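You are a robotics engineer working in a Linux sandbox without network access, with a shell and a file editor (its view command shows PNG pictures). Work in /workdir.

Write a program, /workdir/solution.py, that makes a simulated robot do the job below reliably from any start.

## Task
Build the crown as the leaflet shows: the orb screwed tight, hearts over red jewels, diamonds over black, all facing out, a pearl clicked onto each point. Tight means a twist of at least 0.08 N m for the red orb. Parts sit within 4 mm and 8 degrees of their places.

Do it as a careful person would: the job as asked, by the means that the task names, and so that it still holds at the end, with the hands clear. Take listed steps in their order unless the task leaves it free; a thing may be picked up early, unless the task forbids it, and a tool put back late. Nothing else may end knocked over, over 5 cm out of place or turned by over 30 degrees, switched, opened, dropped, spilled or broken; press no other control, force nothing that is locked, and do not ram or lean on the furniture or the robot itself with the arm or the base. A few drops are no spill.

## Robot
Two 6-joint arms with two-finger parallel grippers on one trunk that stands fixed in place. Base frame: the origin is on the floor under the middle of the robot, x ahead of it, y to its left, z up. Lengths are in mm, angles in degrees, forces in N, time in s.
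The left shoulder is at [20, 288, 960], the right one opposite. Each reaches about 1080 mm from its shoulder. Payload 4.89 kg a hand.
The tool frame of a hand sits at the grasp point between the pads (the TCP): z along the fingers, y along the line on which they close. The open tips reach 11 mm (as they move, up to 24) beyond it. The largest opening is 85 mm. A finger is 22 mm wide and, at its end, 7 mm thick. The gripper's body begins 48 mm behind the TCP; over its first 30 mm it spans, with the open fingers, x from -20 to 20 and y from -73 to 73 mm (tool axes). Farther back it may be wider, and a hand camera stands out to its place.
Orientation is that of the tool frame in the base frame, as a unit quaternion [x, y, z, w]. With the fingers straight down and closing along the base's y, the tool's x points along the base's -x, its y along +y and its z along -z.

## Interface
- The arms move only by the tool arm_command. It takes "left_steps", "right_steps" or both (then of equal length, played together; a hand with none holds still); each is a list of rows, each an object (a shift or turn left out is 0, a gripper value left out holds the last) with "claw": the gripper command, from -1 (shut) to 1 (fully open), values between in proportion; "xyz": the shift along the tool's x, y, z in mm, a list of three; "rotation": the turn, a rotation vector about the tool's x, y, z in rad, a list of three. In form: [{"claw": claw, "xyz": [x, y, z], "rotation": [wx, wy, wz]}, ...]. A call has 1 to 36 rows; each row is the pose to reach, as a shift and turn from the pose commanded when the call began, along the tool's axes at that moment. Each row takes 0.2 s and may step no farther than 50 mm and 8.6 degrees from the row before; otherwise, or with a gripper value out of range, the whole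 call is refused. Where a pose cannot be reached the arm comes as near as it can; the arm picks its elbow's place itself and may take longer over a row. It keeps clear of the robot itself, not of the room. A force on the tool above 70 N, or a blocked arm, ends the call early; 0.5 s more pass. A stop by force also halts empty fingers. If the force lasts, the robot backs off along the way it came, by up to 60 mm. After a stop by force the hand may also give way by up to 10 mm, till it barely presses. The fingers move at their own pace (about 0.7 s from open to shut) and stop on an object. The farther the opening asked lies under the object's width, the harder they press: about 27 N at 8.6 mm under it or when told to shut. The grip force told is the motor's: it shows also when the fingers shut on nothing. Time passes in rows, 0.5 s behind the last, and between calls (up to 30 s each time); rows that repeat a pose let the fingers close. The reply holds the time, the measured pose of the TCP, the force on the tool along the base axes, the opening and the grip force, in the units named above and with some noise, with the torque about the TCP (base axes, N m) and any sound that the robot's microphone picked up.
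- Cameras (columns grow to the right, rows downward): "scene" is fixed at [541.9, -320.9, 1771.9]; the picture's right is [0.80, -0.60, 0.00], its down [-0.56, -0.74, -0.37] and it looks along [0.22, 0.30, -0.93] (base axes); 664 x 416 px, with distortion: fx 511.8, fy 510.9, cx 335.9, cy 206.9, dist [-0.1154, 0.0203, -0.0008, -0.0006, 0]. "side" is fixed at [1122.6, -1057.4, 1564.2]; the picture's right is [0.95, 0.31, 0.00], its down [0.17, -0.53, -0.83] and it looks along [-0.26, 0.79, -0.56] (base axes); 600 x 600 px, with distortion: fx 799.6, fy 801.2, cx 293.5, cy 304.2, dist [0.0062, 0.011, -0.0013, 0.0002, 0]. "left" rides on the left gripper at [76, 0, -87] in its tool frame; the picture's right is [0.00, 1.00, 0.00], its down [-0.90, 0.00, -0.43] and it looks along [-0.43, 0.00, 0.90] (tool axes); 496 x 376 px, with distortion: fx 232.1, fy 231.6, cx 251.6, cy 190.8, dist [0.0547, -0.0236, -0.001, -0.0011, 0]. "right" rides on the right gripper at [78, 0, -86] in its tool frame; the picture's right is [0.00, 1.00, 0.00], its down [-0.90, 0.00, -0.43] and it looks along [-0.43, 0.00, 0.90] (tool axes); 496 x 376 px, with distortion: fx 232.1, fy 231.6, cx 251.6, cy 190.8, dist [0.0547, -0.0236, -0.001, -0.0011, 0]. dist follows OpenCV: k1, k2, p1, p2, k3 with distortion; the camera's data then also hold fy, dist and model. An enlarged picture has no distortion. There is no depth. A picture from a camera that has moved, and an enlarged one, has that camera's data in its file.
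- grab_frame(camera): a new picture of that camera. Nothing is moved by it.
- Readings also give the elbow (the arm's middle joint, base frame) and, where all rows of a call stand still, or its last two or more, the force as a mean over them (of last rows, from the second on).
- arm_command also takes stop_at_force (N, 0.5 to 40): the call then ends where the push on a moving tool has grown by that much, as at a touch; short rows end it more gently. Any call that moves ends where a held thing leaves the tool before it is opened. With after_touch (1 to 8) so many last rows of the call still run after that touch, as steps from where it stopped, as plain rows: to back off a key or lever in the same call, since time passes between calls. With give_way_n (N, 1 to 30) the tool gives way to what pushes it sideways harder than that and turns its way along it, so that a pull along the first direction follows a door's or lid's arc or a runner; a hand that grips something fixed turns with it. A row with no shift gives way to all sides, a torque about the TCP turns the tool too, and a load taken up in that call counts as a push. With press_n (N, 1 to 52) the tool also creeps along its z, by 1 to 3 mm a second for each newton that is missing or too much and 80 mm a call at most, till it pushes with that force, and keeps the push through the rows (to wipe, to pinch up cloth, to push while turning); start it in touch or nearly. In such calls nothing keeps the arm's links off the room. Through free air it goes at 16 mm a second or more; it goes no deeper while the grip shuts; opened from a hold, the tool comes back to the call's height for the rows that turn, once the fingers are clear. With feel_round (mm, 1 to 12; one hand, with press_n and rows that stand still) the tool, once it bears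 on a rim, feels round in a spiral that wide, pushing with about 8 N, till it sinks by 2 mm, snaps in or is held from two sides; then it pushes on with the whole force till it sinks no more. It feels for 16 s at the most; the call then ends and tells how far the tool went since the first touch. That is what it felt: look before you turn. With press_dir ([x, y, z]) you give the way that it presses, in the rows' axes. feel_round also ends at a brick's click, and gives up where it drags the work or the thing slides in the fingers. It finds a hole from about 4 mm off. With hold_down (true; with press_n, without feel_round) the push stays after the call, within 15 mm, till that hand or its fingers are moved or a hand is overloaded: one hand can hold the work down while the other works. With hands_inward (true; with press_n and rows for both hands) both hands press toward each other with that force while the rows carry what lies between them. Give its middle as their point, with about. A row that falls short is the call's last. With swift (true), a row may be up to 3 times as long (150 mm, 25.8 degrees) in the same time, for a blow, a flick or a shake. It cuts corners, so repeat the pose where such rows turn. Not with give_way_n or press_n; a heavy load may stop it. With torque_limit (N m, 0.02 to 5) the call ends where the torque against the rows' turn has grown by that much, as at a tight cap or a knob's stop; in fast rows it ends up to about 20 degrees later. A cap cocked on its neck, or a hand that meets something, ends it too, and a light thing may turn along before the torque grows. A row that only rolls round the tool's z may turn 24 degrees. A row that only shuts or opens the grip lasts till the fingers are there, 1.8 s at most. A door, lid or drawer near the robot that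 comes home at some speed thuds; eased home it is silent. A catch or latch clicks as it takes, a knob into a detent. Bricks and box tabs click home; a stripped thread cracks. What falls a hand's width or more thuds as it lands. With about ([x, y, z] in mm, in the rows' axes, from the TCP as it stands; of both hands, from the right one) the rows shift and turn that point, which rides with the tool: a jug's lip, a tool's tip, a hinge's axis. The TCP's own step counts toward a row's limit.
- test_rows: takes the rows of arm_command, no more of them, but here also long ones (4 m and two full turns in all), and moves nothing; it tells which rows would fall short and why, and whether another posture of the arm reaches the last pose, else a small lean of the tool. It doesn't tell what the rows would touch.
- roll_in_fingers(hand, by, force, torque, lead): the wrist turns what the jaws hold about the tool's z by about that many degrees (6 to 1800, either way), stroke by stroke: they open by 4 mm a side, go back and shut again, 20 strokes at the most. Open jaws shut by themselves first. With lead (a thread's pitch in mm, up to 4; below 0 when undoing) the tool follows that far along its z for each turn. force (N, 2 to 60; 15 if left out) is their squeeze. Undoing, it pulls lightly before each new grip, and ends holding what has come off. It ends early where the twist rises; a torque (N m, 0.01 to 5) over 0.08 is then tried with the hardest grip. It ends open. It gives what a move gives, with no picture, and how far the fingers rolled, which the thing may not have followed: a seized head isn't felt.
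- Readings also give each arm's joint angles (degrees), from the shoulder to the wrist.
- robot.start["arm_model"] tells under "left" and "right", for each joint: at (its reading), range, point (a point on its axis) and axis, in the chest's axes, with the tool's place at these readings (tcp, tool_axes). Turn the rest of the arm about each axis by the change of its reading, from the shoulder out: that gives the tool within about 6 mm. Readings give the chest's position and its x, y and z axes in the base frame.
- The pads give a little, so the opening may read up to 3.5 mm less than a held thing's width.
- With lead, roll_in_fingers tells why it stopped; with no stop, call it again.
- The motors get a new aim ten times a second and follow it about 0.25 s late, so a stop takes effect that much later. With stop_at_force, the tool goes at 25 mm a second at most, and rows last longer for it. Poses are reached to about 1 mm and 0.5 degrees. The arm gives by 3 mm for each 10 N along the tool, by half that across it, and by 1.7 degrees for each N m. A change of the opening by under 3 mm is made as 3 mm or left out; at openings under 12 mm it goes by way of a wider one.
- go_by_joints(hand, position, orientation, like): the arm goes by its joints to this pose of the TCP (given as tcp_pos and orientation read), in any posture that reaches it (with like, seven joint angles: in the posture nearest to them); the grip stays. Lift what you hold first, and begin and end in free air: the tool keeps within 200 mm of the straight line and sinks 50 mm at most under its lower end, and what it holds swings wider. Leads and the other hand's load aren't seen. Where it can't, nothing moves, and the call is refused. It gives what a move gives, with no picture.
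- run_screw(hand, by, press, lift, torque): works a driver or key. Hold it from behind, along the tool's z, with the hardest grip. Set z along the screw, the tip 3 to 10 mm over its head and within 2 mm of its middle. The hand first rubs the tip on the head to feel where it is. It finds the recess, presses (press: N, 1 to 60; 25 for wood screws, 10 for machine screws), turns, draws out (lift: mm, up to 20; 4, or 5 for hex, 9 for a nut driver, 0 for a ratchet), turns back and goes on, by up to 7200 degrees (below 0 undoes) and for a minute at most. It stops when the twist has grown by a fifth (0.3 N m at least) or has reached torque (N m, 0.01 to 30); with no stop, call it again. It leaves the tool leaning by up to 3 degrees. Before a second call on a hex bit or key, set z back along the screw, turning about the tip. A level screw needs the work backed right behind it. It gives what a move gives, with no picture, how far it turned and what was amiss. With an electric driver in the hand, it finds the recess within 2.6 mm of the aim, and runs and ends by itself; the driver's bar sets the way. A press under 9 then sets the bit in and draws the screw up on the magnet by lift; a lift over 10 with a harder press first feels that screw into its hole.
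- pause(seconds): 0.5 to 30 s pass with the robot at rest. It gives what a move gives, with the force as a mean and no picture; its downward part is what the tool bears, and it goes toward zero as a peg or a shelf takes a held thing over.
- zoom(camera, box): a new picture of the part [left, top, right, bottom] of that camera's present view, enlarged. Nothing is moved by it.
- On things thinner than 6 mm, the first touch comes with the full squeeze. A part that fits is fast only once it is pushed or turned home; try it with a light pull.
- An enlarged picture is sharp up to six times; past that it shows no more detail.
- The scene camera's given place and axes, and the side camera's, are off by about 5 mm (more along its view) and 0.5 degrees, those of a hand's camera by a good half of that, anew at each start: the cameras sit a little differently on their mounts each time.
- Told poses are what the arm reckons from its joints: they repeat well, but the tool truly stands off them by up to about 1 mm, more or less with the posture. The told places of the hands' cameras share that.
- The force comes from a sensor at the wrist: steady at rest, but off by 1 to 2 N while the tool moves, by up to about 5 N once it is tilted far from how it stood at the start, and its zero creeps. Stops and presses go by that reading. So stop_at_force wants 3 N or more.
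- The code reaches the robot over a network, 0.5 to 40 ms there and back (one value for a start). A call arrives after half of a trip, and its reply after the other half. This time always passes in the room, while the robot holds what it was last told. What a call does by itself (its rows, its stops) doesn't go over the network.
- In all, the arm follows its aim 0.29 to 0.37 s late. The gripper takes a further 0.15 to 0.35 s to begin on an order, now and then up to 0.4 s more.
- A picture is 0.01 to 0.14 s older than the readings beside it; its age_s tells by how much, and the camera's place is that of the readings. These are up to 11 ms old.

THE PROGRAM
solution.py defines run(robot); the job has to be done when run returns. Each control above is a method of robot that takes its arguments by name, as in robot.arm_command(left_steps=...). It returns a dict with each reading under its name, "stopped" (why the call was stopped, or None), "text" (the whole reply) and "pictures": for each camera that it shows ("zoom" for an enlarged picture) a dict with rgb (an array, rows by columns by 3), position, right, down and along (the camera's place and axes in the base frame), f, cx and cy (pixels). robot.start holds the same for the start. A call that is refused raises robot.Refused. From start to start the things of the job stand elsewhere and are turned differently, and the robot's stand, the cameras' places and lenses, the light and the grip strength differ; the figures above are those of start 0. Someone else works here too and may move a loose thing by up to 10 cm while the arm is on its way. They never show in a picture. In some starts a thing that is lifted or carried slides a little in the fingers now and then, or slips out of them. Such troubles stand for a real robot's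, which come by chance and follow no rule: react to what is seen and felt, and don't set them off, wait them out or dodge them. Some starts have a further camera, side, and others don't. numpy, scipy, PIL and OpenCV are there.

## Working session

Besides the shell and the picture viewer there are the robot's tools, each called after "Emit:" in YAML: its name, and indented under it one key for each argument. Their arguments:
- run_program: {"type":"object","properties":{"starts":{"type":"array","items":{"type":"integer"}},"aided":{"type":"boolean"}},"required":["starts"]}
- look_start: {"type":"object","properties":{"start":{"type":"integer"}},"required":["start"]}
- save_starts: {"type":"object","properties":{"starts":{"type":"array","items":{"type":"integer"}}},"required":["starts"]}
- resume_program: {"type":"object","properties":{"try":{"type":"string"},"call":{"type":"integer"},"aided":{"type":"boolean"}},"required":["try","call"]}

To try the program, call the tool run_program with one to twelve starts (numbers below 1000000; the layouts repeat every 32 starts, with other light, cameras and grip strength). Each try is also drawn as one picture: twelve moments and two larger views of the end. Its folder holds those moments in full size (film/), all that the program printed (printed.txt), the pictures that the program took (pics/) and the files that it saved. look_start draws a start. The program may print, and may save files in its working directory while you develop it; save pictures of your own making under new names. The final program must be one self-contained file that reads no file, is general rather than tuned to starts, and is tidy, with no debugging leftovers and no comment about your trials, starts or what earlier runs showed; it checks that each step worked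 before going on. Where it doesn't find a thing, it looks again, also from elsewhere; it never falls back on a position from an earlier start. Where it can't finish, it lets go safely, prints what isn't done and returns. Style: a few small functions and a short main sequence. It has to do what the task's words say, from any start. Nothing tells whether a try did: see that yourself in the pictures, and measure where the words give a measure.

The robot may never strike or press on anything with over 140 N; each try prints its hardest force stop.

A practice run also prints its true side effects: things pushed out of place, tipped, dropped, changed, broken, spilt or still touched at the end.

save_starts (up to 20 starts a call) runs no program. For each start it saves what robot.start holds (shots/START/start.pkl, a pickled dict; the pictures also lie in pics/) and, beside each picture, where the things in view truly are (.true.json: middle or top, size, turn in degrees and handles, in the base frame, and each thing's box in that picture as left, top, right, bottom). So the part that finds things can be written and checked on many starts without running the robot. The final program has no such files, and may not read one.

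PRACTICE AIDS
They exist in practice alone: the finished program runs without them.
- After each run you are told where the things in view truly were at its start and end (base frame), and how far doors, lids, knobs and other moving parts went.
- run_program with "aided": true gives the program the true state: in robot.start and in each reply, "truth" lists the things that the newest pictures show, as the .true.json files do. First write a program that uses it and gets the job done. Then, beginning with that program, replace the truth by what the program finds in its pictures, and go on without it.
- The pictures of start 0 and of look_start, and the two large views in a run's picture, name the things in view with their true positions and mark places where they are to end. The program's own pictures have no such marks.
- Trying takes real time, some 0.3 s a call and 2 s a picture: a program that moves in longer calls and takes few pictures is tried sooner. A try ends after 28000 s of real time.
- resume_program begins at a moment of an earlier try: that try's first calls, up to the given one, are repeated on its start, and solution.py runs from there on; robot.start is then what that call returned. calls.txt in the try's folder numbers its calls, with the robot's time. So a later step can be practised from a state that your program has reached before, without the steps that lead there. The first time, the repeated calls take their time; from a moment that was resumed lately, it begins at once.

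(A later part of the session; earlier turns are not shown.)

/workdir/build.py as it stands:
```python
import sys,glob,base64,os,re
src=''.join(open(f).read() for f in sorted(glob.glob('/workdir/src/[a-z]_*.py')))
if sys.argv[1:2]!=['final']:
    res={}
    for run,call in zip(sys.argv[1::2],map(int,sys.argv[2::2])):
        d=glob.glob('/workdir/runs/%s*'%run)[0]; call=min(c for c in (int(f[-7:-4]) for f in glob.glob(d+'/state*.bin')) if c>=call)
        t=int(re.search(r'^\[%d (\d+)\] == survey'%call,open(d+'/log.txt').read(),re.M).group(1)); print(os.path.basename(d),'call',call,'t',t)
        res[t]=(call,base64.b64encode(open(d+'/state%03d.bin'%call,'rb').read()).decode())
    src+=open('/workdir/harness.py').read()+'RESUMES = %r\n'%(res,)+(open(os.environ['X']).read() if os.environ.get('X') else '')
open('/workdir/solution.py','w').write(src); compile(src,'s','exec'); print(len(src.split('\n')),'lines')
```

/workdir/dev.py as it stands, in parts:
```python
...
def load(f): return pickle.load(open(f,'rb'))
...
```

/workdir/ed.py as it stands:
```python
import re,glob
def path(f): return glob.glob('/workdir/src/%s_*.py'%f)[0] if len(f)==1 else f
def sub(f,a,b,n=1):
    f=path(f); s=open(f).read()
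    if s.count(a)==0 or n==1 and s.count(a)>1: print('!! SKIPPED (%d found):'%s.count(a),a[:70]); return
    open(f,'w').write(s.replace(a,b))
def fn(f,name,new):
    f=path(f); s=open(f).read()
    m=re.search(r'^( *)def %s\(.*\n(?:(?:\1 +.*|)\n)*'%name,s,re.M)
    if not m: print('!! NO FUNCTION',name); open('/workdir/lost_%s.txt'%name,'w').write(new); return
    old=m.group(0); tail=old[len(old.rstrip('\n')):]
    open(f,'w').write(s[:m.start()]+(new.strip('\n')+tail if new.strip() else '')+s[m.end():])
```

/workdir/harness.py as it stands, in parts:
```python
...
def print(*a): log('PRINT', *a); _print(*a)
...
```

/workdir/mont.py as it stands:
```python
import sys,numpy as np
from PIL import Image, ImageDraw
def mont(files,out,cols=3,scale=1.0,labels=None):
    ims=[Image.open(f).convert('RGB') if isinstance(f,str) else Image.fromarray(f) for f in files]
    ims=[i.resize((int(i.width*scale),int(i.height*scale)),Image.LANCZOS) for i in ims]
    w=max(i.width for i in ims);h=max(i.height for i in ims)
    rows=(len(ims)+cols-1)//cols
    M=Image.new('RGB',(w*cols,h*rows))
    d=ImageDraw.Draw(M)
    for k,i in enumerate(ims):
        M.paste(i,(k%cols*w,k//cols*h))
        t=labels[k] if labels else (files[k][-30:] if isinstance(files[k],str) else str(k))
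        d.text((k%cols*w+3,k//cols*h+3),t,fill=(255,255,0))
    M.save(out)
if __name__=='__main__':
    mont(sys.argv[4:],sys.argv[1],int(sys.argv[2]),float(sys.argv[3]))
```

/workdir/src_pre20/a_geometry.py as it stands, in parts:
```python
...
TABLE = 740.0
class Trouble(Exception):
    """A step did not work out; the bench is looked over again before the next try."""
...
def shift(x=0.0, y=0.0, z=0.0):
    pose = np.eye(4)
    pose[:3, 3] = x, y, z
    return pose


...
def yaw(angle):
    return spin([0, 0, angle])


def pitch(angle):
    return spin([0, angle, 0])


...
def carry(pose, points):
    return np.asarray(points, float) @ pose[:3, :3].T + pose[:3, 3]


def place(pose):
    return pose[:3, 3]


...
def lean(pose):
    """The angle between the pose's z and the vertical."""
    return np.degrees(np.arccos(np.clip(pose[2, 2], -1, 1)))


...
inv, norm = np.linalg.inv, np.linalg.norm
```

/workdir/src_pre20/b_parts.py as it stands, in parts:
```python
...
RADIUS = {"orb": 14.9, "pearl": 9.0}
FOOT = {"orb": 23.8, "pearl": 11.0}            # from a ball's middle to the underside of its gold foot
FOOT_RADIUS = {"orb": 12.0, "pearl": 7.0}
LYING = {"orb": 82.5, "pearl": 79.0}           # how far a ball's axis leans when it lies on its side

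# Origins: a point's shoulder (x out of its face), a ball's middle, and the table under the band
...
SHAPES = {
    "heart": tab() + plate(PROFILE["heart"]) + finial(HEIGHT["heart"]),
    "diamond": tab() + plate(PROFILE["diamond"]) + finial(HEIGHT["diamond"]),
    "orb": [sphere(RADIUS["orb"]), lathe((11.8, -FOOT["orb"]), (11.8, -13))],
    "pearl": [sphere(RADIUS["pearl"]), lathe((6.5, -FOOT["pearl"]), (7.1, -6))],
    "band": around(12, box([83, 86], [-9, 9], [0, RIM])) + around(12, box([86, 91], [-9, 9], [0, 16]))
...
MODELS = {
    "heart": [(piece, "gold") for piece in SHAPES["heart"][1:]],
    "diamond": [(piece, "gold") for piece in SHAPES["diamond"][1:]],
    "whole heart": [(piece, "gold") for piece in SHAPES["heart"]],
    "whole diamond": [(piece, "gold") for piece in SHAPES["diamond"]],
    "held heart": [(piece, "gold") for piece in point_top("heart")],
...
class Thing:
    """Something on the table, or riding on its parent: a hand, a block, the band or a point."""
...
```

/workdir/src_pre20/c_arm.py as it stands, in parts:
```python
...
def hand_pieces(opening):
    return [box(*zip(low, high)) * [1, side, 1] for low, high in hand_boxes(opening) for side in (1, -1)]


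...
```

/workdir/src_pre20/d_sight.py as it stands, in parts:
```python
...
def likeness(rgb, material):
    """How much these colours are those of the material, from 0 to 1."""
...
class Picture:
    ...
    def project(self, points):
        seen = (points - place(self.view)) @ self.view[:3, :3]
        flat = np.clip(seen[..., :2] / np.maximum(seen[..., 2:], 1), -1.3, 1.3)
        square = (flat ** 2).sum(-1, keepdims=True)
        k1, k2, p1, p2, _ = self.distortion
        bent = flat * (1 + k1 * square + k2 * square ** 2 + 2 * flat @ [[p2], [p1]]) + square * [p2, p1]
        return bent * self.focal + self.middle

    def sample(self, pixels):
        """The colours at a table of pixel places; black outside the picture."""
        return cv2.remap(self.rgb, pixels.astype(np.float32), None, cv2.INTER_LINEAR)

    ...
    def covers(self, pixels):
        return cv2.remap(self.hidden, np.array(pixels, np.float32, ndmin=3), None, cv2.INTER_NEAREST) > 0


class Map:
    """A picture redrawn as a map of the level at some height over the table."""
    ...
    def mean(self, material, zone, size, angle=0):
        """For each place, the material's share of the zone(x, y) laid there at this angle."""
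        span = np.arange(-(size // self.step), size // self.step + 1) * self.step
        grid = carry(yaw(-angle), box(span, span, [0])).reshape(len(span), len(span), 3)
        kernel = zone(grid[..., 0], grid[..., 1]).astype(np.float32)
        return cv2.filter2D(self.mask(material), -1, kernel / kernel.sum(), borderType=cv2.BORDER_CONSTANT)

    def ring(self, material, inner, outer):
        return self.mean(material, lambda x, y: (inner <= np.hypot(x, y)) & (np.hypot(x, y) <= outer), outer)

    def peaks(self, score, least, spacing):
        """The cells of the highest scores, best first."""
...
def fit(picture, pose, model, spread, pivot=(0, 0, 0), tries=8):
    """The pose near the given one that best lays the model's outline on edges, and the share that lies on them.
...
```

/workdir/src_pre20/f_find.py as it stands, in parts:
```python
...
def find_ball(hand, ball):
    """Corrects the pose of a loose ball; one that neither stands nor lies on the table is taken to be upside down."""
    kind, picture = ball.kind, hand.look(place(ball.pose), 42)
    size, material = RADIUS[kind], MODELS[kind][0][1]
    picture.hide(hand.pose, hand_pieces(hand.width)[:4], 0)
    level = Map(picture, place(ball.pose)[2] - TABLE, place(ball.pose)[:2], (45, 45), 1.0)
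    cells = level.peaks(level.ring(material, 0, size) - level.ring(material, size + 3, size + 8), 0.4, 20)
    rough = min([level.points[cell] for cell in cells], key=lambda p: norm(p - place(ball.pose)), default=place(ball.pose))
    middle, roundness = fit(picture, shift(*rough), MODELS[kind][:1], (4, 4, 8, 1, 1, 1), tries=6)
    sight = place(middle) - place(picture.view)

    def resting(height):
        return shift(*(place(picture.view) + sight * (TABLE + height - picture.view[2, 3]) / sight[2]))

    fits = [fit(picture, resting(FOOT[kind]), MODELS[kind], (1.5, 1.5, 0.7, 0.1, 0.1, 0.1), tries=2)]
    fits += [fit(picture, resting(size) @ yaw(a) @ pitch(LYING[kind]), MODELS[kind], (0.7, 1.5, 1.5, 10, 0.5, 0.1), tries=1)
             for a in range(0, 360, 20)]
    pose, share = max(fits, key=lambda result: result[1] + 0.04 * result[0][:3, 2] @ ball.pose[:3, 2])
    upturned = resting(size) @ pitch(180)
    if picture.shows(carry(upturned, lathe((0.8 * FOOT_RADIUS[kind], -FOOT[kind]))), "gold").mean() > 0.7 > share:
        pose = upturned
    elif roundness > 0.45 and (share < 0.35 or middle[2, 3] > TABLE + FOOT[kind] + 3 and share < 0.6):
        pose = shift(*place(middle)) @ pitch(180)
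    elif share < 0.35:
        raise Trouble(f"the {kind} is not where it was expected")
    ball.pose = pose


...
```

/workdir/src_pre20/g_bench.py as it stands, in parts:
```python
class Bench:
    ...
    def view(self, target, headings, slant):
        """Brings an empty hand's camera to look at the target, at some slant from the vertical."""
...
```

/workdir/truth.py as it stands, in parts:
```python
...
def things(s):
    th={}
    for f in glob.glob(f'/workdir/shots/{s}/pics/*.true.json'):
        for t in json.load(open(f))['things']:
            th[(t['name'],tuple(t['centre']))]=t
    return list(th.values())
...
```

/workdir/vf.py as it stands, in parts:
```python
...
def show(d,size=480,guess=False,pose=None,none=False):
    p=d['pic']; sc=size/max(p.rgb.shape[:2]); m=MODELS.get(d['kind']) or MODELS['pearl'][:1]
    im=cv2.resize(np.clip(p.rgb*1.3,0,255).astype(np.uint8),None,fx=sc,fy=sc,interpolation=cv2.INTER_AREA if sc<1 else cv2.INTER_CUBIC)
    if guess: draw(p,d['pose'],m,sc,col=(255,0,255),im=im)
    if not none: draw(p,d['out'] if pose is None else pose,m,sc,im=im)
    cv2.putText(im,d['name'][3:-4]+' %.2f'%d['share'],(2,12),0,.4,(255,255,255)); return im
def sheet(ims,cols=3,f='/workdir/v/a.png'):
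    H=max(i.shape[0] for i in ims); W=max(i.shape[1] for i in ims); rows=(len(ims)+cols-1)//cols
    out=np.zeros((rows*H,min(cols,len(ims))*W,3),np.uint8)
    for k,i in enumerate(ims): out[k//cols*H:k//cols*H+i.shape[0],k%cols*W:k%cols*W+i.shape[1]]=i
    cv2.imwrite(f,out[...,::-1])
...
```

```bash
cd /workdir && export OMP_NUM_THREADS=1 && cp src/f_find.py f_old.py && cat > e21.py <<'E'
from ed import *
fn('d','hide','''
    def silhouette(self, pose, piece, margin=0):
        hull = cv2.convexHull(self.project(carry(pose, piece)).round().astype(np.int32))
        return cv2.polylines(cv2.fillConvexPoly(np.zeros_like(self.hidden), hull, 1), [hull], True, 1, 2 * margin)

    def hide(self, pose, pieces, margin=3):
        """Marks the pixels that these pieces cover as telling nothing about other things."""
        for piece in pieces:
            self.hidden |= self.silhouette(pose, piece, margin)
''')
fn('f','find_ball','''
def foot_shows(picture, gold, pose, kind):
    """How much gold there is where a ball at this pose would show its foot, as a share of the ball's own size."""
    head, foot = SHAPES[kind]
    neck = foot[:, 2].max()
    cover = picture.silhouette(pose, head[head[:, 2] > neck][::7])
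    shown = picture.silhouette(pose, foot) > cover * (carry(inv(pose), place(picture.view))[2] > neck)
    return gold[shown].sum() / cover.sum()


def find_ball(hand, ball):
    """Corrects the pose of a loose ball; one that does not rest on the table is taken to be upside down."""
    kind, picture = ball.kind, hand.look(place(ball.pose), 42)
    size, material = RADIUS[kind], MODELS[kind][0][1]
    picture.hide(hand.pose, hand_pieces(hand.width)[:4], 0)
    level = Map(picture, place(ball.pose)[2] - TABLE, place(ball.pose)[:2], (45, 45), 1.0)
    score = (level.ring(material, 0, size) - level.ring(material, size + 3, size + 8)) * ~picture.covers(picture.project(level.points))
    rough = min([level.points[cell] for cell in level.peaks(score, 0.4, 20)], key=lambda p: norm(p - place(ball.pose)), default=place(ball.pose))
    middle, roundness = fit(picture, shift(*rough), MODELS[kind][:1], (4, 4, 8, 1, 1, 1), tries=6)
    sight, gold = place(middle) - place(picture.view), (2 * likeness(picture.rgb, "gold") - 1) * (1 - picture.hidden)

    def resting(height):
        return shift(*(place(picture.view) + sight * (TABLE + height - picture.view[2, 3]) / sight[2]))

    tipped = [resting(size) @ yaw(turn) @ pitch(tilt) for turn in range(0, 360, 15) for tilt in (LYING[kind], 105, 125, 145, 165)]
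    tipped.sort(key=lambda pose: -foot_shows(picture, gold, pose, kind))
    fits = [fit(picture, resting(FOOT[kind]), MODELS[kind], (1.5, 1.5, 0.7, 0.1, 0.1, 0.1), tries=2)]
    fits += [fit(picture, pose, MODELS[kind], (0.7, 1.5, 1.5, 6, 1, 0.1), tries=1) for pose in tipped[:12]]
    DBG[:] = [(pose, share, foot_shows(picture, gold, pose, kind)) for pose, share in fits], middle, roundness
    pose, share = max(fits, key=lambda result: result[1] + foot_shows(picture, gold, result[0], kind) + 0.04 * result[0][:3, 2] @ ball.pose[:3, 2])
    if roundness > 0.45 and (share < 0.35 or middle[2, 3] > TABLE + FOOT[kind] + 3 and share < 0.6):
        pose = shift(*place(middle)) @ pitch(180)
    elif share < 0.35:
        raise Trouble(f"the {kind} is not where it was expected")
    ball.pose = pose
DBG = []
''')
E
python3 e21.py; cat > t_b.py <<'E'
from dev import *
import collections, random, multiprocessing as mp
L=load('balls.pkl'); random.seed(1); G=collections.defaultdict(list)
for x in L: G[x[1],x[2],round(x[3]/10)].append(x)
N=int(sys.argv[1]); S=[x for k in sorted(G,key=str) for x in random.sample(G[k],min(N,len(G[k])))]
class H:
    def __init__(s,d): s.d=d; s.pose=d['hand']; s.width=d['width']
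    def look(s,*a): p=Picture(s.d['data']); p.view=s.d['view']; return p
def one(x):
    d=load(x[0]); t=Thing(d['kind'],d['pose']); t0=time.time()
    try: find_ball(H(d),t); ok=True
    except Trouble: ok=False
    return dict(f=x[0],kind=x[1],tilt=x[2],old=d['out'],oldq=d['share'],new=t.pose,ok=ok,dbg=list(globals().get('DBG',[])),t=time.time()-t0,prior=d['pose'])
if __name__=='__main__':
    R=mp.Pool(2).map(one,S); pickle.dump(R,open('balls_r.pkl','wb')); C=collections.defaultdict(list)
    for r in R: C[r['kind'],r['tilt'],round(lean(r['old'])/10)*10].append('%d%s'%(lean(r['new']),'' if r['ok'] else '!')+('/%d'%lean(inv(r['old'])@r['new']) if r['tilt'] in (None,83,82,71,74,79) else ''))
    for k in C: print(k,' '.join(C[k]))
    print(np.mean([r['t'] for r in R]))
E
time python3 t_b.py 25
```

```text
('orb', 0, 0) 0 0 0 0! 0 0 0! 0! 0! 0! 0 0 0 0! 0! 0 0 0! 0! 0! 0 0! 0 0 0
('orb', 143, 80) 142 142 143
('orb', 180, 180) 164
('orb', 79, 80) 81/1 81/0
('orb', 82, 80) 82/0 82/0
('orb', 83, 0) 84/84 81/81
('orb', 83, 80) 83/0 83/0 82/0 83/0 82/0 83/1 83/0 82/0 83/0 83/0 85/2 83/0 82/0 83/0 83/0 83/0 83/0 83/0 83/0 82/0 82/0 83/0 83/0 82/0 82/0
('orb', None, 0) 0/0 0/0 0!/0 0/0 0/0 0/0 0!/0 0/0 0/0 0/0 0!/0 0!/0 0!/0 0/0 0/0 0/0 0!/0 0/0 0/0
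('orb', None, 80) 82/0 82/0 83/0 83/0 83/0 82/0 82/0 83/0 83/0 82/0 83/0 83/0 82/0 83/0 82/0 83/0 82/0 83/0 85/3 82/0 82/0 83/0 83/0 82/0 82/0
('pearl', 0, 0) 0 0 0 0 0 0 0 0 0 0 0 0 0 0 0 0 0 0 0 0 0 0 0 0 0
('pearl', 105, 80) 104 104 104
('pearl', 139, 80) 139 139 139 139 139 139 139 139 139 139 142 139 139 139 139 139 139 139 142 139 139 139 139 138 139
('pearl', 180, 0) 157 160 157 157 157 157 157 156 157 156 165 157 157
('pearl', 180, 80) 165 164
('pearl', 71, 0) 78/78 78/78
('pearl', 71, 80) 78/0 78/0 78/2 78/0 78/121 78/1 78/0 79/0 78/0 78/41 77/88 79/0
('pearl', 74, 80) 78/0 78/0
('pearl', 82, 80) 79/0 78/0 79/0 80/0 79/0 79/0
('pearl', None, 0) 0/0 0/0 0/0 0/0 0/0 0/0 0!/0 0/0 0/0 0/0 0/0 0!/0 0/0 0/0 0/0 0/0 0!/0 0!/0 0!/0 0!/0 0/0 0!/0 0!/0 0!/0 0/0
0.591762285798652
real	1m5.883s
user	2m8.713s
sys	0m0.464s
```

```bash
cd /workdir && export OMP_NUM_THREADS=1 && cat > t_bv.py <<'E'
from vf import *
R=load('balls_r.pkl'); sel=[r for r in R if eval(sys.argv[1])]; ims=[]
for r in sel[:12]:
    d=load(r['f']); p=Picture(d['data']); p.view=d['view']; d['pic']=p; d['name']=os.path.basename(r['f'])
    fits,mid,ro=r['dbg']; b=sorted(fits[1:],key=lambda f:-f[1]-f[2])[0]
    print(r['f'][5:],'oldq %.2f round %.2f z %.0f'%(r['oldq'],ro,mid[2,3]),'stand %.2f %.2f'%fits[0][1:],'best %.2f %.2f lean %d'%(*b[1:],lean(b[0])))
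    ims.append(show(d,320,pose=r['new'] if r['ok'] else b[0]))
print(len(sel)); sheet(ims,4)
E
python3 t_bv.py "not r['ok'] or r['tilt']==71 and lean(inv(r['old'])@r['new'])>30"
```

```text
030_start181/fit027_find_ball_orb.pkl oldq 0.12 round 0.14 z 759 stand 0.12 -0.03 best 0.12 0.08 lean 104
030_start181/fit084_find_ball_orb.pkl oldq 0.11 round 0.11 z 756 stand 0.08 -0.03 best 0.13 0.12 lean 105
030_start181/fit091_find_ball_orb.pkl oldq 0.11 round 0.11 z 757 stand 0.08 -0.03 best 0.14 0.05 lean 105
030_start181/fit063_find_ball_orb.pkl oldq 0.11 round 0.10 z 758 stand 0.08 -0.04 best 0.14 0.04 lean 105
030_start181/fit013_find_ball_orb.pkl oldq 0.13 round 0.15 z 762 stand 0.13 -0.02 best 0.12 0.09 lean 104
030_start181/fit068_find_ball_orb.pkl oldq 0.12 round 0.12 z 741 stand 0.09 0.02 best 0.11 0.25 lean 82
030_start181/fit082_find_ball_orb.pkl oldq 0.12 round 0.13 z 739 stand 0.09 0.02 best 0.12 0.24 lean 83
030_start181/fit033_find_ball_orb.pkl oldq 0.13 round 0.15 z 734 stand 0.09 0.02 best 0.13 0.24 lean 82
030_start181/fit061_find_ball_orb.pkl oldq 0.12 round 0.13 z 740 stand 0.09 0.02 best 0.12 0.25 lean 83
030_start181/fit070_find_ball_orb.pkl oldq 0.11 round 0.11 z 758 stand 0.08 -0.03 best 0.14 0.05 lean 105
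030_start181/fit040_find_ball_orb.pkl oldq 0.14 round 0.12 z 763 stand 0.08 -0.01 best 0.12 0.23 lean 82
035_start1031/fit038_find_ball_orb.pkl oldq 0.04 round 0.04 z 764 stand 0.04 -0.27 best 0.02 -0.19 lean 82
31
```

View /workdir/v/a.png

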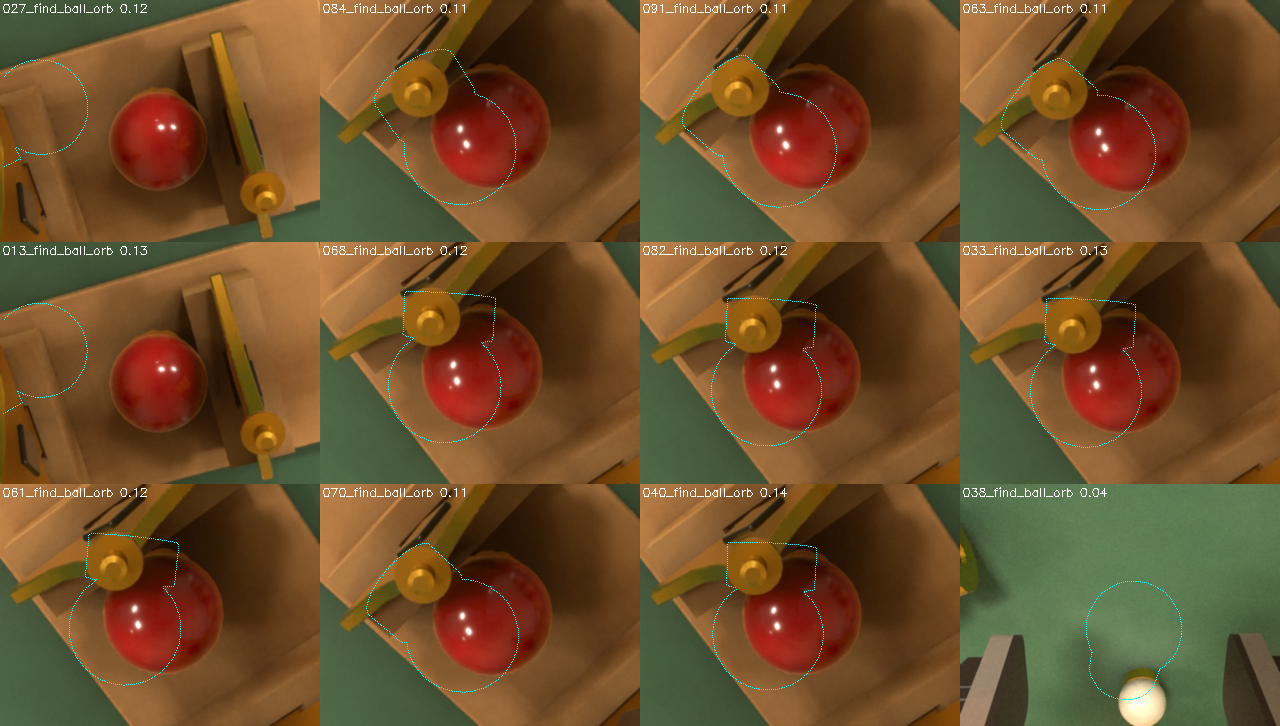

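```bash
cd /workdir && export OMP_NUM_THREADS=1 && python3 t_bv.py "not r['ok'] and r['oldq']>.35 or r['tilt']==71 and lean(inv(r['old'])@r['new'])>30 or r['tilt']==180 and r['f'][-11] in '13' or not r['ok'] and r['kind']=='pearl' and r['f'][-21] in '02468'"
```

```text
035_start1046/fit011_find_ball_pearl.pkl oldq 0.61 round 0.87 z 749 stand 0.60 -0.14 best 0.59 -0.09 lean 78
035_start1035/fit011_find_ball_pearl.pkl oldq 0.62 round 0.75 z 749 stand 0.62 -0.04 best 0.56 0.08 lean 78
035_start1035/fit009_find_ball_pearl.pkl oldq 0.61 round 0.76 z 748 stand 0.54 -0.14 best 0.51 -0.02 lean 78
035_start1035/fit013_find_ball_pearl.pkl oldq 0.55 round 0.53 z 747 stand 0.42 -0.20 best 0.58 0.13 lean 78
035_start1035/fit012_find_ball_pearl.pkl oldq 0.56 round 0.69 z 749 stand 0.52 -0.14 best 0.56 0.09 lean 77
030_start173/fit038_find_ball_pearl.pkl oldq 0.02 round 0.02 z 763 stand 0.01 0.00 best 0.01 -0.26 lean 78
034_start1041/fit098_find_ball_pearl.pkl oldq 0.20 round 0.23 z 756 stand 0.11 -0.26 best 0.21 0.00 lean 79
029_start142/fit156_find_ball_pearl.pkl oldq 0.17 round 0.17 z 759 stand 0.03 -0.11 best 0.16 -0.01 lean 78
029_start142/fit118_find_ball_pearl.pkl oldq 0.24 round 0.22 z 765 stand 0.08 -0.29 best 0.23 0.00 lean 125
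029_start142/fit102_find_ball_pearl.pkl oldq 0.11 round 0.11 z 757 stand 0.10 -0.14 best 0.11 -0.03 lean 78
030_start173/fit036_find_ball_pearl.pkl oldq 0.03 round 0.02 z 763 stand 0.02 0.00 best 0.02 -0.26 lean 79
11
```

View /workdir/v/a.png

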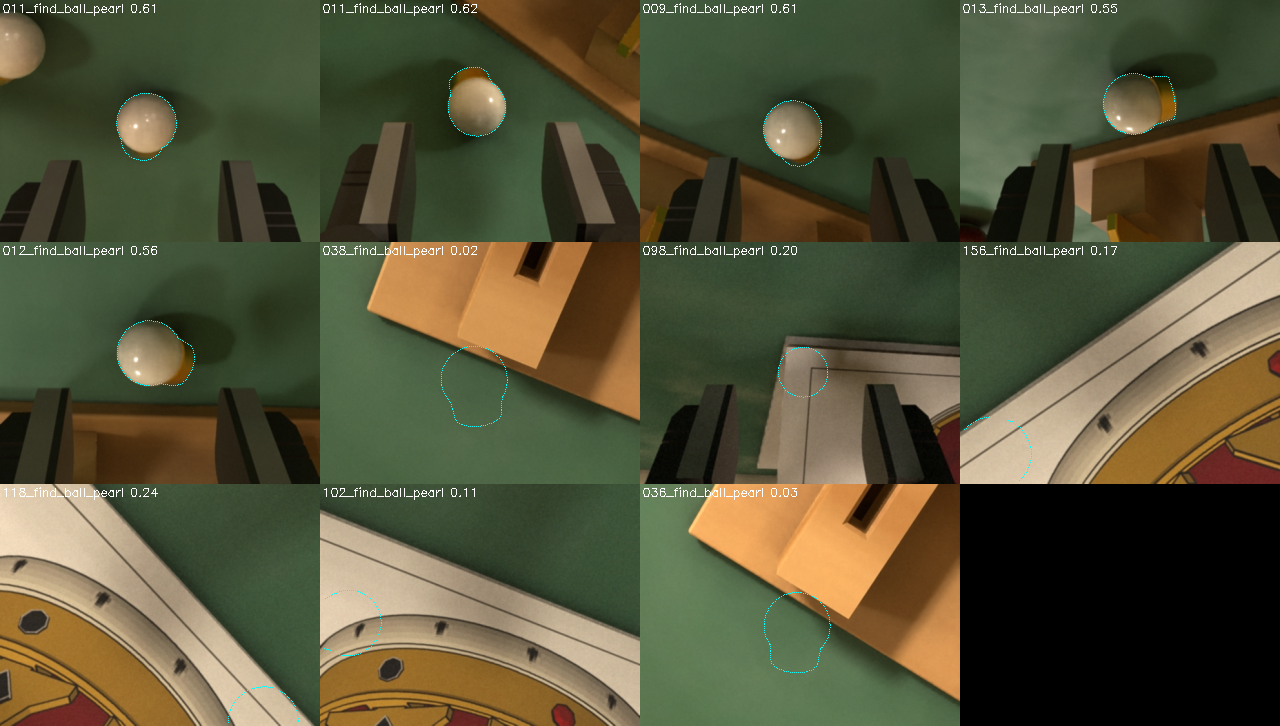

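```bash
cd /workdir && export OMP_NUM_THREADS=1 && cat > e22.py <<'E'
from ed import *
fn('f','find_ball','''
def find_ball(hand, ball):
    """Corrects the pose of a loose ball; one that does not rest on the table is taken to be upside down."""
    kind, expected, picture = ball.kind, place(ball.pose), hand.look(place(ball.pose), 42)
    size, material = RADIUS[kind], MODELS[kind][0][1]
    picture.hide(hand.pose, hand_pieces(hand.width)[:4], 0)
    level = Map(picture, expected[2] - TABLE, expected[:2], (45, 45), 1.0)
    score = level.ring(material, 0, size) - level.ring(material, size + 3, size + 8)
    cells = level.peaks(score * ~picture.covers(picture.project(level.points)), 0.4, 20)
    rough = min([level.points[cell] for cell in cells], key=lambda spot: norm(spot - expected), default=expected)
    middle, roundness = fit(picture, shift(*rough), MODELS[kind][:1], (4, 4, 8, 1, 1, 1), tries=6)
    sight, gold = place(middle) - place(picture.view), (2 * likeness(picture.rgb, "gold") - 1) * (1 - picture.hidden)

    def resting(height):
        return shift(*(place(picture.view) + sight * (TABLE + height - picture.view[2, 3]) / sight[2]))

    def merit(pose, share=0):
        return share + foot_shows(picture, gold, pose, kind) + 0.04 * pose[:3, 2] @ ball.pose[:3, 2]

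    tipped = [resting(size) @ yaw(turn) @ pitch(LYING[kind] + more) for turn in range(0, 360, 15) for more in (-8, 0, 25, 60, 85)]
    fits = [fit(picture, resting(FOOT[kind]), MODELS[kind], (1.5, 1.5, 0.7, 0.1, 0.1, 0.1), tries=2)]
    fits += [fit(picture, pose, MODELS[kind], (0.7, 1.5, 1.5, 6, 2, 0.1), tries=1) for pose in sorted(tipped, key=merit)[-12:]]
    DBG[:] = [(pose, share, foot_shows(picture, gold, pose, kind)) for pose, share in fits], middle, roundness
    pose, share = max(fits, key=lambda result: merit(*result))
    if roundness > 0.45 and (share < 0.35 or middle[2, 3] > TABLE + FOOT[kind] + 3 and share < 0.6):
        pose = shift(*place(middle)) @ pitch(180)
    elif share < 0.35:
        raise Trouble(f"the {kind} is not where it was expected")
    ball.pose = pose
''')
E
python3 e22.py; sed -i 's/^L=load(.balls.pkl.);/L=[x for x in load("balls.pkl") if x[4]>.3 or x[2]==139];/' t_b.py; time python3 t_b.py 200 > out_b.txt; python3 - <<'E'
from dev import *
import collections
R=load('balls_r.pkl'); C=collections.defaultdict(collections.Counter); M=collections.defaultdict(list)
for r in R:
    C[r['kind'],r['tilt'],round(lean(r['old'])/10)*10][round(lean(r['new'])/3)*3 if r['ok'] else -1]+=1
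    fits=r['dbg'][0]; m=fits[0][1]+fits[0][2]-max(f[1]+f[2] for f in fits[1:]); M[r['kind'],r['tilt'],round(lean(r['old'])/10)*10].append(m)
for k in C: print(k,dict(C[k]),np.percentile(M[k],[0,5,50,95,100]))
d=[norm(place(r['new'])-place(r['old'])) for r in R if lean(r['old'])<5 and lean(r['new'])<5]; print(np.percentile(d,[50,95,100]))
E
```

```text
('orb', 0, 0) {0: 45} [0.62 0.7  0.78 0.82 0.86]
('orb', 143, 80) {144: 2, 141: 1} [-1.45 -1.43 -1.16 -1.15 -1.15]
('orb', 180, 180) {180: 1} [-1.36 -1.36 -1.36 -1.36 -1.36]
('orb', 79, 80) {81: 2} [-1.1  -1.07 -0.81 -0.55 -0.52]
('orb', 82, 80) {81: 1, 84: 1} [-0.95 -0.92 -0.64 -0.36 -0.33]
('orb', 83, 0) {75: 1, 180: 1} [-0.59 -0.57 -0.37 -0.17 -0.15]
('orb', 83, 80) {84: 81, 81: 38, 75: 1} [-1.26 -1.17 -0.87 -0.53 -0.16]
('orb', None, 0) {0: 13, -1: 1} [-0.5   0.27  0.76  0.82  0.82]
('orb', None, 80) {84: 19, 87: 1, 81: 5, 75: 1} [-1.17 -1.11 -0.88 -0.57 -0.47]
('pearl', 0, 0) {0: 159} [0.09 0.14 0.28 0.41 0.59]
('pearl', 105, 80) {102: 2, 105: 1} [-1.02 -0.95 -0.33 -0.32 -0.32]
('pearl', 139, 80) {138: 37} [-1.22 -1.01 -0.9  -0.79 -0.78]
('pearl', 180, 80) {165: 2} [-0.58 -0.58 -0.57 -0.56 -0.56]
('pearl', 71, 0) {72: 2} [-0.2  -0.2  -0.19 -0.18 -0.18]
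('pearl', 71, 80) {72: 12} [-0.61 -0.61 -0.48 -0.28 -0.25]
('pearl', 74, 80) {72: 2} [-0.53 -0.51 -0.33 -0.15 -0.13]
('pearl', 82, 80) {78: 2, 81: 4} [-0.83 -0.78 -0.4  -0.16 -0.15]
('pearl', None, 0) {0: 78} [0.11 0.15 0.28 0.35 0.61]
[0.   0.02 0.62]
real	2m43.178s
user	5m13.768s
sys	0m1.045s
```

```bash
cd /workdir && export OMP_NUM_THREADS=1 && python3 t_bv.py "r['kind']=='orb' and (not r['ok'] or 5<lean(r['new'])<79 or lean(r['new'])>85.5)"
```

```text
031_start213/fit013_find_ball_orb.pkl oldq 0.48 round 0.57 z 754 stand 0.30 0.00 best 0.78 0.69 lean 142
031_start213/fit015_find_ball_orb.pkl oldq 0.47 round 0.58 z 754 stand 0.28 0.00 best 0.73 0.69 lean 142
031_start213/fit012_find_ball_orb.pkl oldq 0.53 round 0.55 z 755 stand 0.21 -0.23 best 0.74 0.70 lean 142
031_start222/fit014_find_ball_orb.pkl oldq 0.51 round 0.58 z 754 stand 0.18 -0.19 best 0.71 0.64 lean 179
029_start148/fit022_find_ball_orb.pkl oldq 0.44 round 0.62 z 762 stand 0.44 -0.11 best 0.56 0.35 lean 74
029_start148/fit017_find_ball_orb.pkl oldq 0.48 round 0.73 z 761 stand 0.48 -0.35 best 0.32 -0.04 lean 74
035_start1035/fit029_find_ball_orb.pkl oldq 0.62 round 0.72 z 755 stand 0.17 -0.38 best 0.70 0.00 lean 74
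034_start1043/fit008_find_ball_orb.pkl oldq 0.30 round 0.32 z 762 stand 0.14 -0.36 best 0.29 -0.01 lean 82
034_start1039/fit008_find_ball_orb.pkl oldq 0.79 round 0.71 z 755 stand 0.22 -0.21 best 0.83 0.34 lean 85
034_start1042/fit012_find_ball_orb.pkl oldq 0.73 round 0.75 z 756 stand 0.32 0.00 best 0.75 0.05 lean 76
10
```

View /workdir/v/a.png

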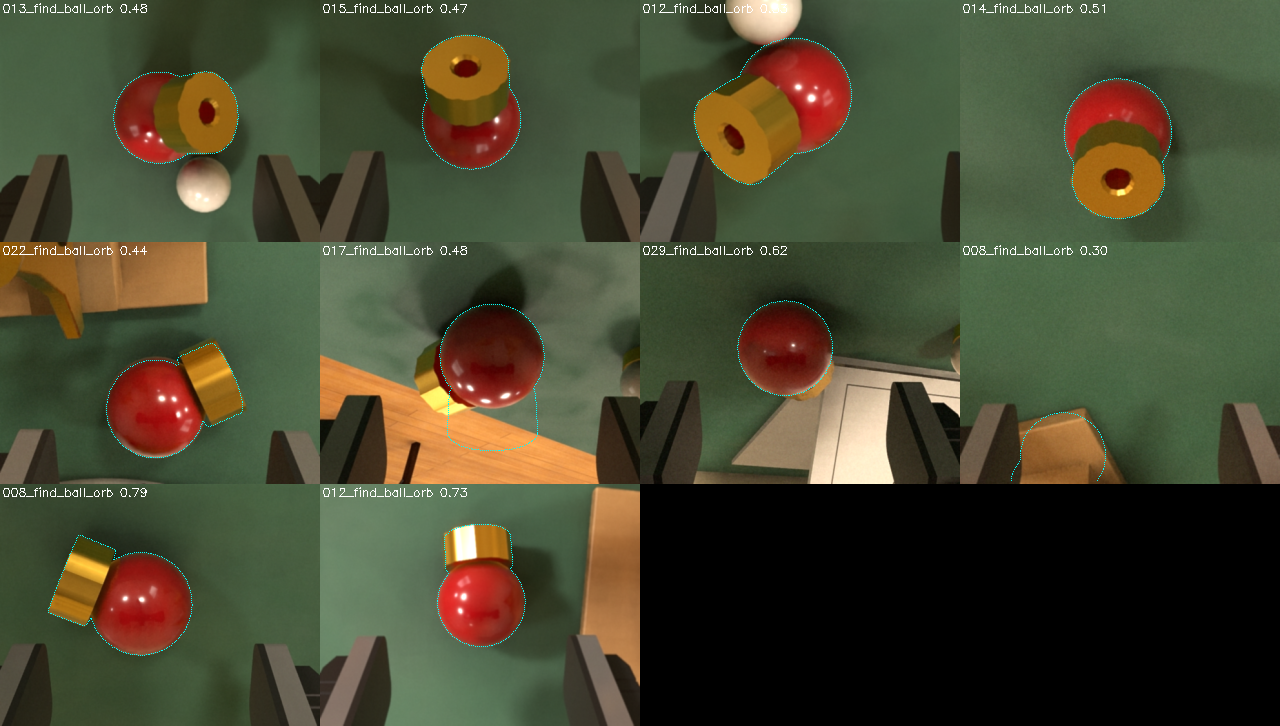

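```bash
cd /workdir && export OMP_NUM_THREADS=1 && cat > e23.py <<'E'
from ed import *
sub('b','''LYING = {"orb": 82.5, "pearl": 79.0}           # how far a ball's axis leans when it lies on its side
''','''LEANS = {"orb": (82.5, 110, 143, 168), "pearl": (79, 71, 105, 139, 165)}  # of a tipped ball's axis; the first is the usual
''')
sub('f','''pitch(LYING[kind] + more) for turn in range(0, 360, 15) for more in (-8, 0, 25, 60, 85)]''','''pitch(tilt) for turn in range(0, 360, 15) for tilt in LEANS[kind]]''')
sub('f','(0.7, 1.5, 1.5, 6, 2, 0.1)','(0.7, 1.5, 1.5, 6, 1, 0.1)')
sub('i','pitch(LYING[kind])','pitch(LEANS[kind][0])')
sub('f','''    DBG[:] = [(pose, share, foot_shows(picture, gold, pose, kind)) for pose, share in fits], middle, roundness
''','')
sub('f','DBG = []\n','')
E
python3 e23.py; grep -n "LYING\|DBG" src/*; sed -n '/^def foot_shows/,/^def put_on_table/p' src/f_find.py; python3 build.py 035_start1046 79 035_start1031 54; cat runs/035_start1046/calls.txt | sed -n 76,82p | cut -c1-150
```

```text
def foot_shows(picture, gold, pose, kind):
    """How much gold there is where a ball at this pose would show its foot, as a share of the ball's own size."""
    head, foot = SHAPES[kind]
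    neck = foot[:, 2].max()
    cover = picture.silhouette(pose, head[head[:, 2] > neck][::7])
    shown = picture.silhouette(pose, foot) > cover * (carry(inv(pose), place(picture.view))[2] > neck)
    return gold[shown].sum() / cover.sum()


def find_ball(hand, ball):
    """Corrects the pose of a loose ball; one that does not rest on the table is taken to be upside down."""
    kind, expected, picture = ball.kind, place(ball.pose), hand.look(place(ball.pose), 42)
    size, material = RADIUS[kind], MODELS[kind][0][1]
    picture.hide(hand.pose, hand_pieces(hand.width)[:4], 0)
    level = Map(picture, expected[2] - TABLE, expected[:2], (45, 45), 1.0)
    score = level.ring(material, 0, size) - level.ring(material, size + 3, size + 8)
    cells = level.peaks(score * ~picture.covers(picture.project(level.points)), 0.4, 20)
    rough = min([level.points[cell] for cell in cells], key=lambda spot: norm(spot - expected), default=expected)
    middle, roundness = fit(picture, shift(*rough), MODELS[kind][:1], (4, 4, 8, 1, 1, 1), tries=6)
    sight, gold = place(middle) - place(picture.view), (2 * likeness(picture.rgb, "gold") - 1) * (1 - picture.hidden)

    def resting(height):
        return shift(*(place(picture.view) + sight * (TABLE + height - picture.view[2, 3]) / sight[2]))

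    def merit(pose, share=0):
        return share + foot_shows(picture, gold, pose, kind) + 0.04 * pose[:3, 2] @ ball.pose[:3, 2]

    tipped = [resting(size) @ yaw(turn) @ pitch(tilt) for turn in range(0, 360, 15) for tilt in LEANS[kind]]
    fits = [fit(picture, resting(FOOT[kind]), MODELS[kind], (1.5, 1.5, 0.7, 0.1, 0.1, 0.1), tries=2)]
    fits += [fit(picture, pose, MODELS[kind], (0.7, 1.5, 1.5, 6, 1, 0.1), tries=1) for pose in sorted(tipped, key=merit)[-12:]]
    pose, share = max(fits, key=lambda result: merit(*result))
    if roundness > 0.45 and (share < 0.35 or middle[2, 3] > TABLE + FOOT[kind] + 3 and share < 0.6):
        pose = shift(*place(middle)) @ pitch(180)
    elif share < 0.35:
        raise Trouble(f"the {kind} is not where it was expected")
    ball.pose = pose


def put_on_table(picture, point):
035_start1046 call 79 t 248
035_start1031 call 54 t 171
1819 lines
76 241.8 s pause
77 243.4 s arm_command
78 248.3 s arm_command
79 248.4 s grab_frame
80 248.5 s grab_frame
81 257.1 s arm_command
82 257.1 s zoom
```

```bash
cd /workdir && python3 - <<'E'
from ed import *
sub('f','gold[shown].sum() / cover.sum()','gold[shown].sum() / (cover.sum() + 1)')
E
python3 build.py 035_start1046 79 035_start1031 54
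```

```text
035_start1046 call 79 t 248
035_start1031 call 54 t 171
1819 lines
```

Emit:
resume_program:
  try: "035_start1046"
  call: 79
  aided: true

```text
start 1046: the program ran to its end; ended at 1998 s after 657 calls; force stops 0; side effects: none; picture: runs/036_start1046/film.png
truly, at the start (base frame, mm): crown band middle [839.0, 17.0, 776.0], turned -180.0 degrees; tall heart point middle [668.0, 191.0, 799.0], turned -82.0 degrees; short diamond point middle [719.0, -160.0, 788.0], turned -90.0 degrees; tall heart point middle [806.0, 211.0, 799.0], turned -82.0 degrees; short diamond point middle [737.0, 201.0, 788.0], turned -82.0 degrees; tall heart point middle [859.0, -161.0, 799.0], turned -90.0 degrees; short diamond point middle [789.0, -161.0, 788.0], turned -90.0 degrees; pearl middle [978.0, 26.0, 750.0], turned 21.0 degrees; pearl middle [656.0, 42.0, 750.0], turned -37.0 degrees; pearl middle [731.0, 331.0, 750.0], turned -29.0 degrees; pearl middle [641.0, -237.0, 750.0], turned -36.0 degrees; pearl middle [781.0, 304.0, 750.0], turned 170.0 degrees; pearl middle [749.0, -277.0, 750.0], turned 14.0 degrees; red orb middle [728.0, -382.0, 754.0], turned 29.0 degrees; slotted block middle [737.0, 201.0, 753.0], turned -82.0 degrees; slotted block middle [789.0, -161.0, 753.0], turned -90.0 degrees
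truly, at the end (base frame, mm): crown band middle [845.0, 20.0, 776.0], turned 133.0 degrees; tall heart point middle [771.0, 43.0, 818.0], turned -107.0 degrees; short diamond point middle [788.0, -32.0, 807.0], turned -47.0 degrees; tall heart point middle [861.0, -55.0, 818.0], turned 13.0 degrees; short diamond point middle [828.0, 94.0, 807.0], turned -167.0 degrees; tall heart point middle [901.0, 72.0, 818.0], turned 133.0 degrees; short diamond point middle [918.0, -3.0, 807.0], turned 73.0 degrees; pearl middle [788.0, -32.0, 852.0], turned 86.0 degrees; pearl middle [772.0, 43.0, 874.0], turned -34.0 degrees; pearl middle [828.0, 94.0, 852.0], turned -47.0 degrees; pearl middle [918.0, -3.0, 852.0], turned 24.0 degrees; pearl middle [901.0, 72.0, 874.0], turned 151.0 degrees; pearl middle [861.0, -55.0, 874.0], turned -89.0 degrees; red orb middle [845.0, 20.0, 823.0], turned 146.0 degrees
The crown is built.
```

Emit:
resume_program:
  try: "035_start1031"
  call: 54
  aided: true

```text
start 1031: the program ran to its end; ended at 1927 s after 563 calls; force stops 0; side effects: none; picture: runs/037_start1031/film.png
truly, at the start (base frame, mm): crown band middle [783.0, -73.0, 776.0], turned 71.0 degrees; tall heart point middle [760.0, 98.0, 799.0], turned -91.0 degrees; short diamond point middle [743.0, -296.0, 788.0], turned -85.0 degrees; tall heart point middle [900.0, 96.0, 799.0], turned -91.0 degrees; short diamond point middle [830.0, 97.0, 788.0], turned -91.0 degrees; tall heart point middle [882.0, -283.0, 799.0], turned -85.0 degrees; short diamond point middle [812.0, -289.0, 788.0], turned -85.0 degrees; pearl middle [1009.0, 207.0, 750.0], turned 105.0 degrees; pearl middle [960.0, -320.0, 750.0], turned 122.0 degrees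; pearl middle [894.0, 257.0, 750.0], turned -69.0 degrees; pearl middle [1008.0, -23.0, 750.0], turned 177.0 degrees; pearl middle [718.0, 200.0, 750.0], turned 138.0 degrees; pearl middle [877.0, -397.0, 750.0], turned -14.0 degrees; red orb middle [664.0, 206.0, 754.0], turned 29.0 degrees; slotted block middle [830.0, 97.0, 753.0], turned -91.0 degrees; slotted block middle [812.0, -289.0, 753.0], turned -85.0 degrees
truly, at the end (base frame, mm): crown band middle [789.0, -77.0, 776.0], turned -5.0 degrees; tall heart point middle [858.0, -45.0, 818.0], turned 115.0 degrees; short diamond point middle [719.0, -109.0, 807.0], turned -65.0 degrees; tall heart point middle [782.0, -154.0, 818.0], turned -5.0 degrees; short diamond point middle [796.0, -1.0, 807.0], turned 175.0 degrees; tall heart point middle [726.0, -33.0, 818.0], turned -125.0 degrees; short diamond point middle [851.0, -121.0, 807.0], turned 55.0 degrees; pearl middle [726.0, -33.0, 874.0], turned 74.0 degrees; pearl middle [692.0, 170.0, 750.0], turned 158.0 degrees; pearl middle [858.0, -45.0, 874.0], turned -127.0 degrees; pearl middle [851.0, -121.0, 852.0], turned 162.0 degrees; pearl middle [796.0, -1.0, 852.0], turned 102.0 degrees; pearl middle [719.0, -109.0, 852.0], turned 31.0 degrees; red orb middle [789.0, -77.0, 823.0], turned 64.0 degrees
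Trouble: the pearl is not where it was expected
Not done: pearl
```

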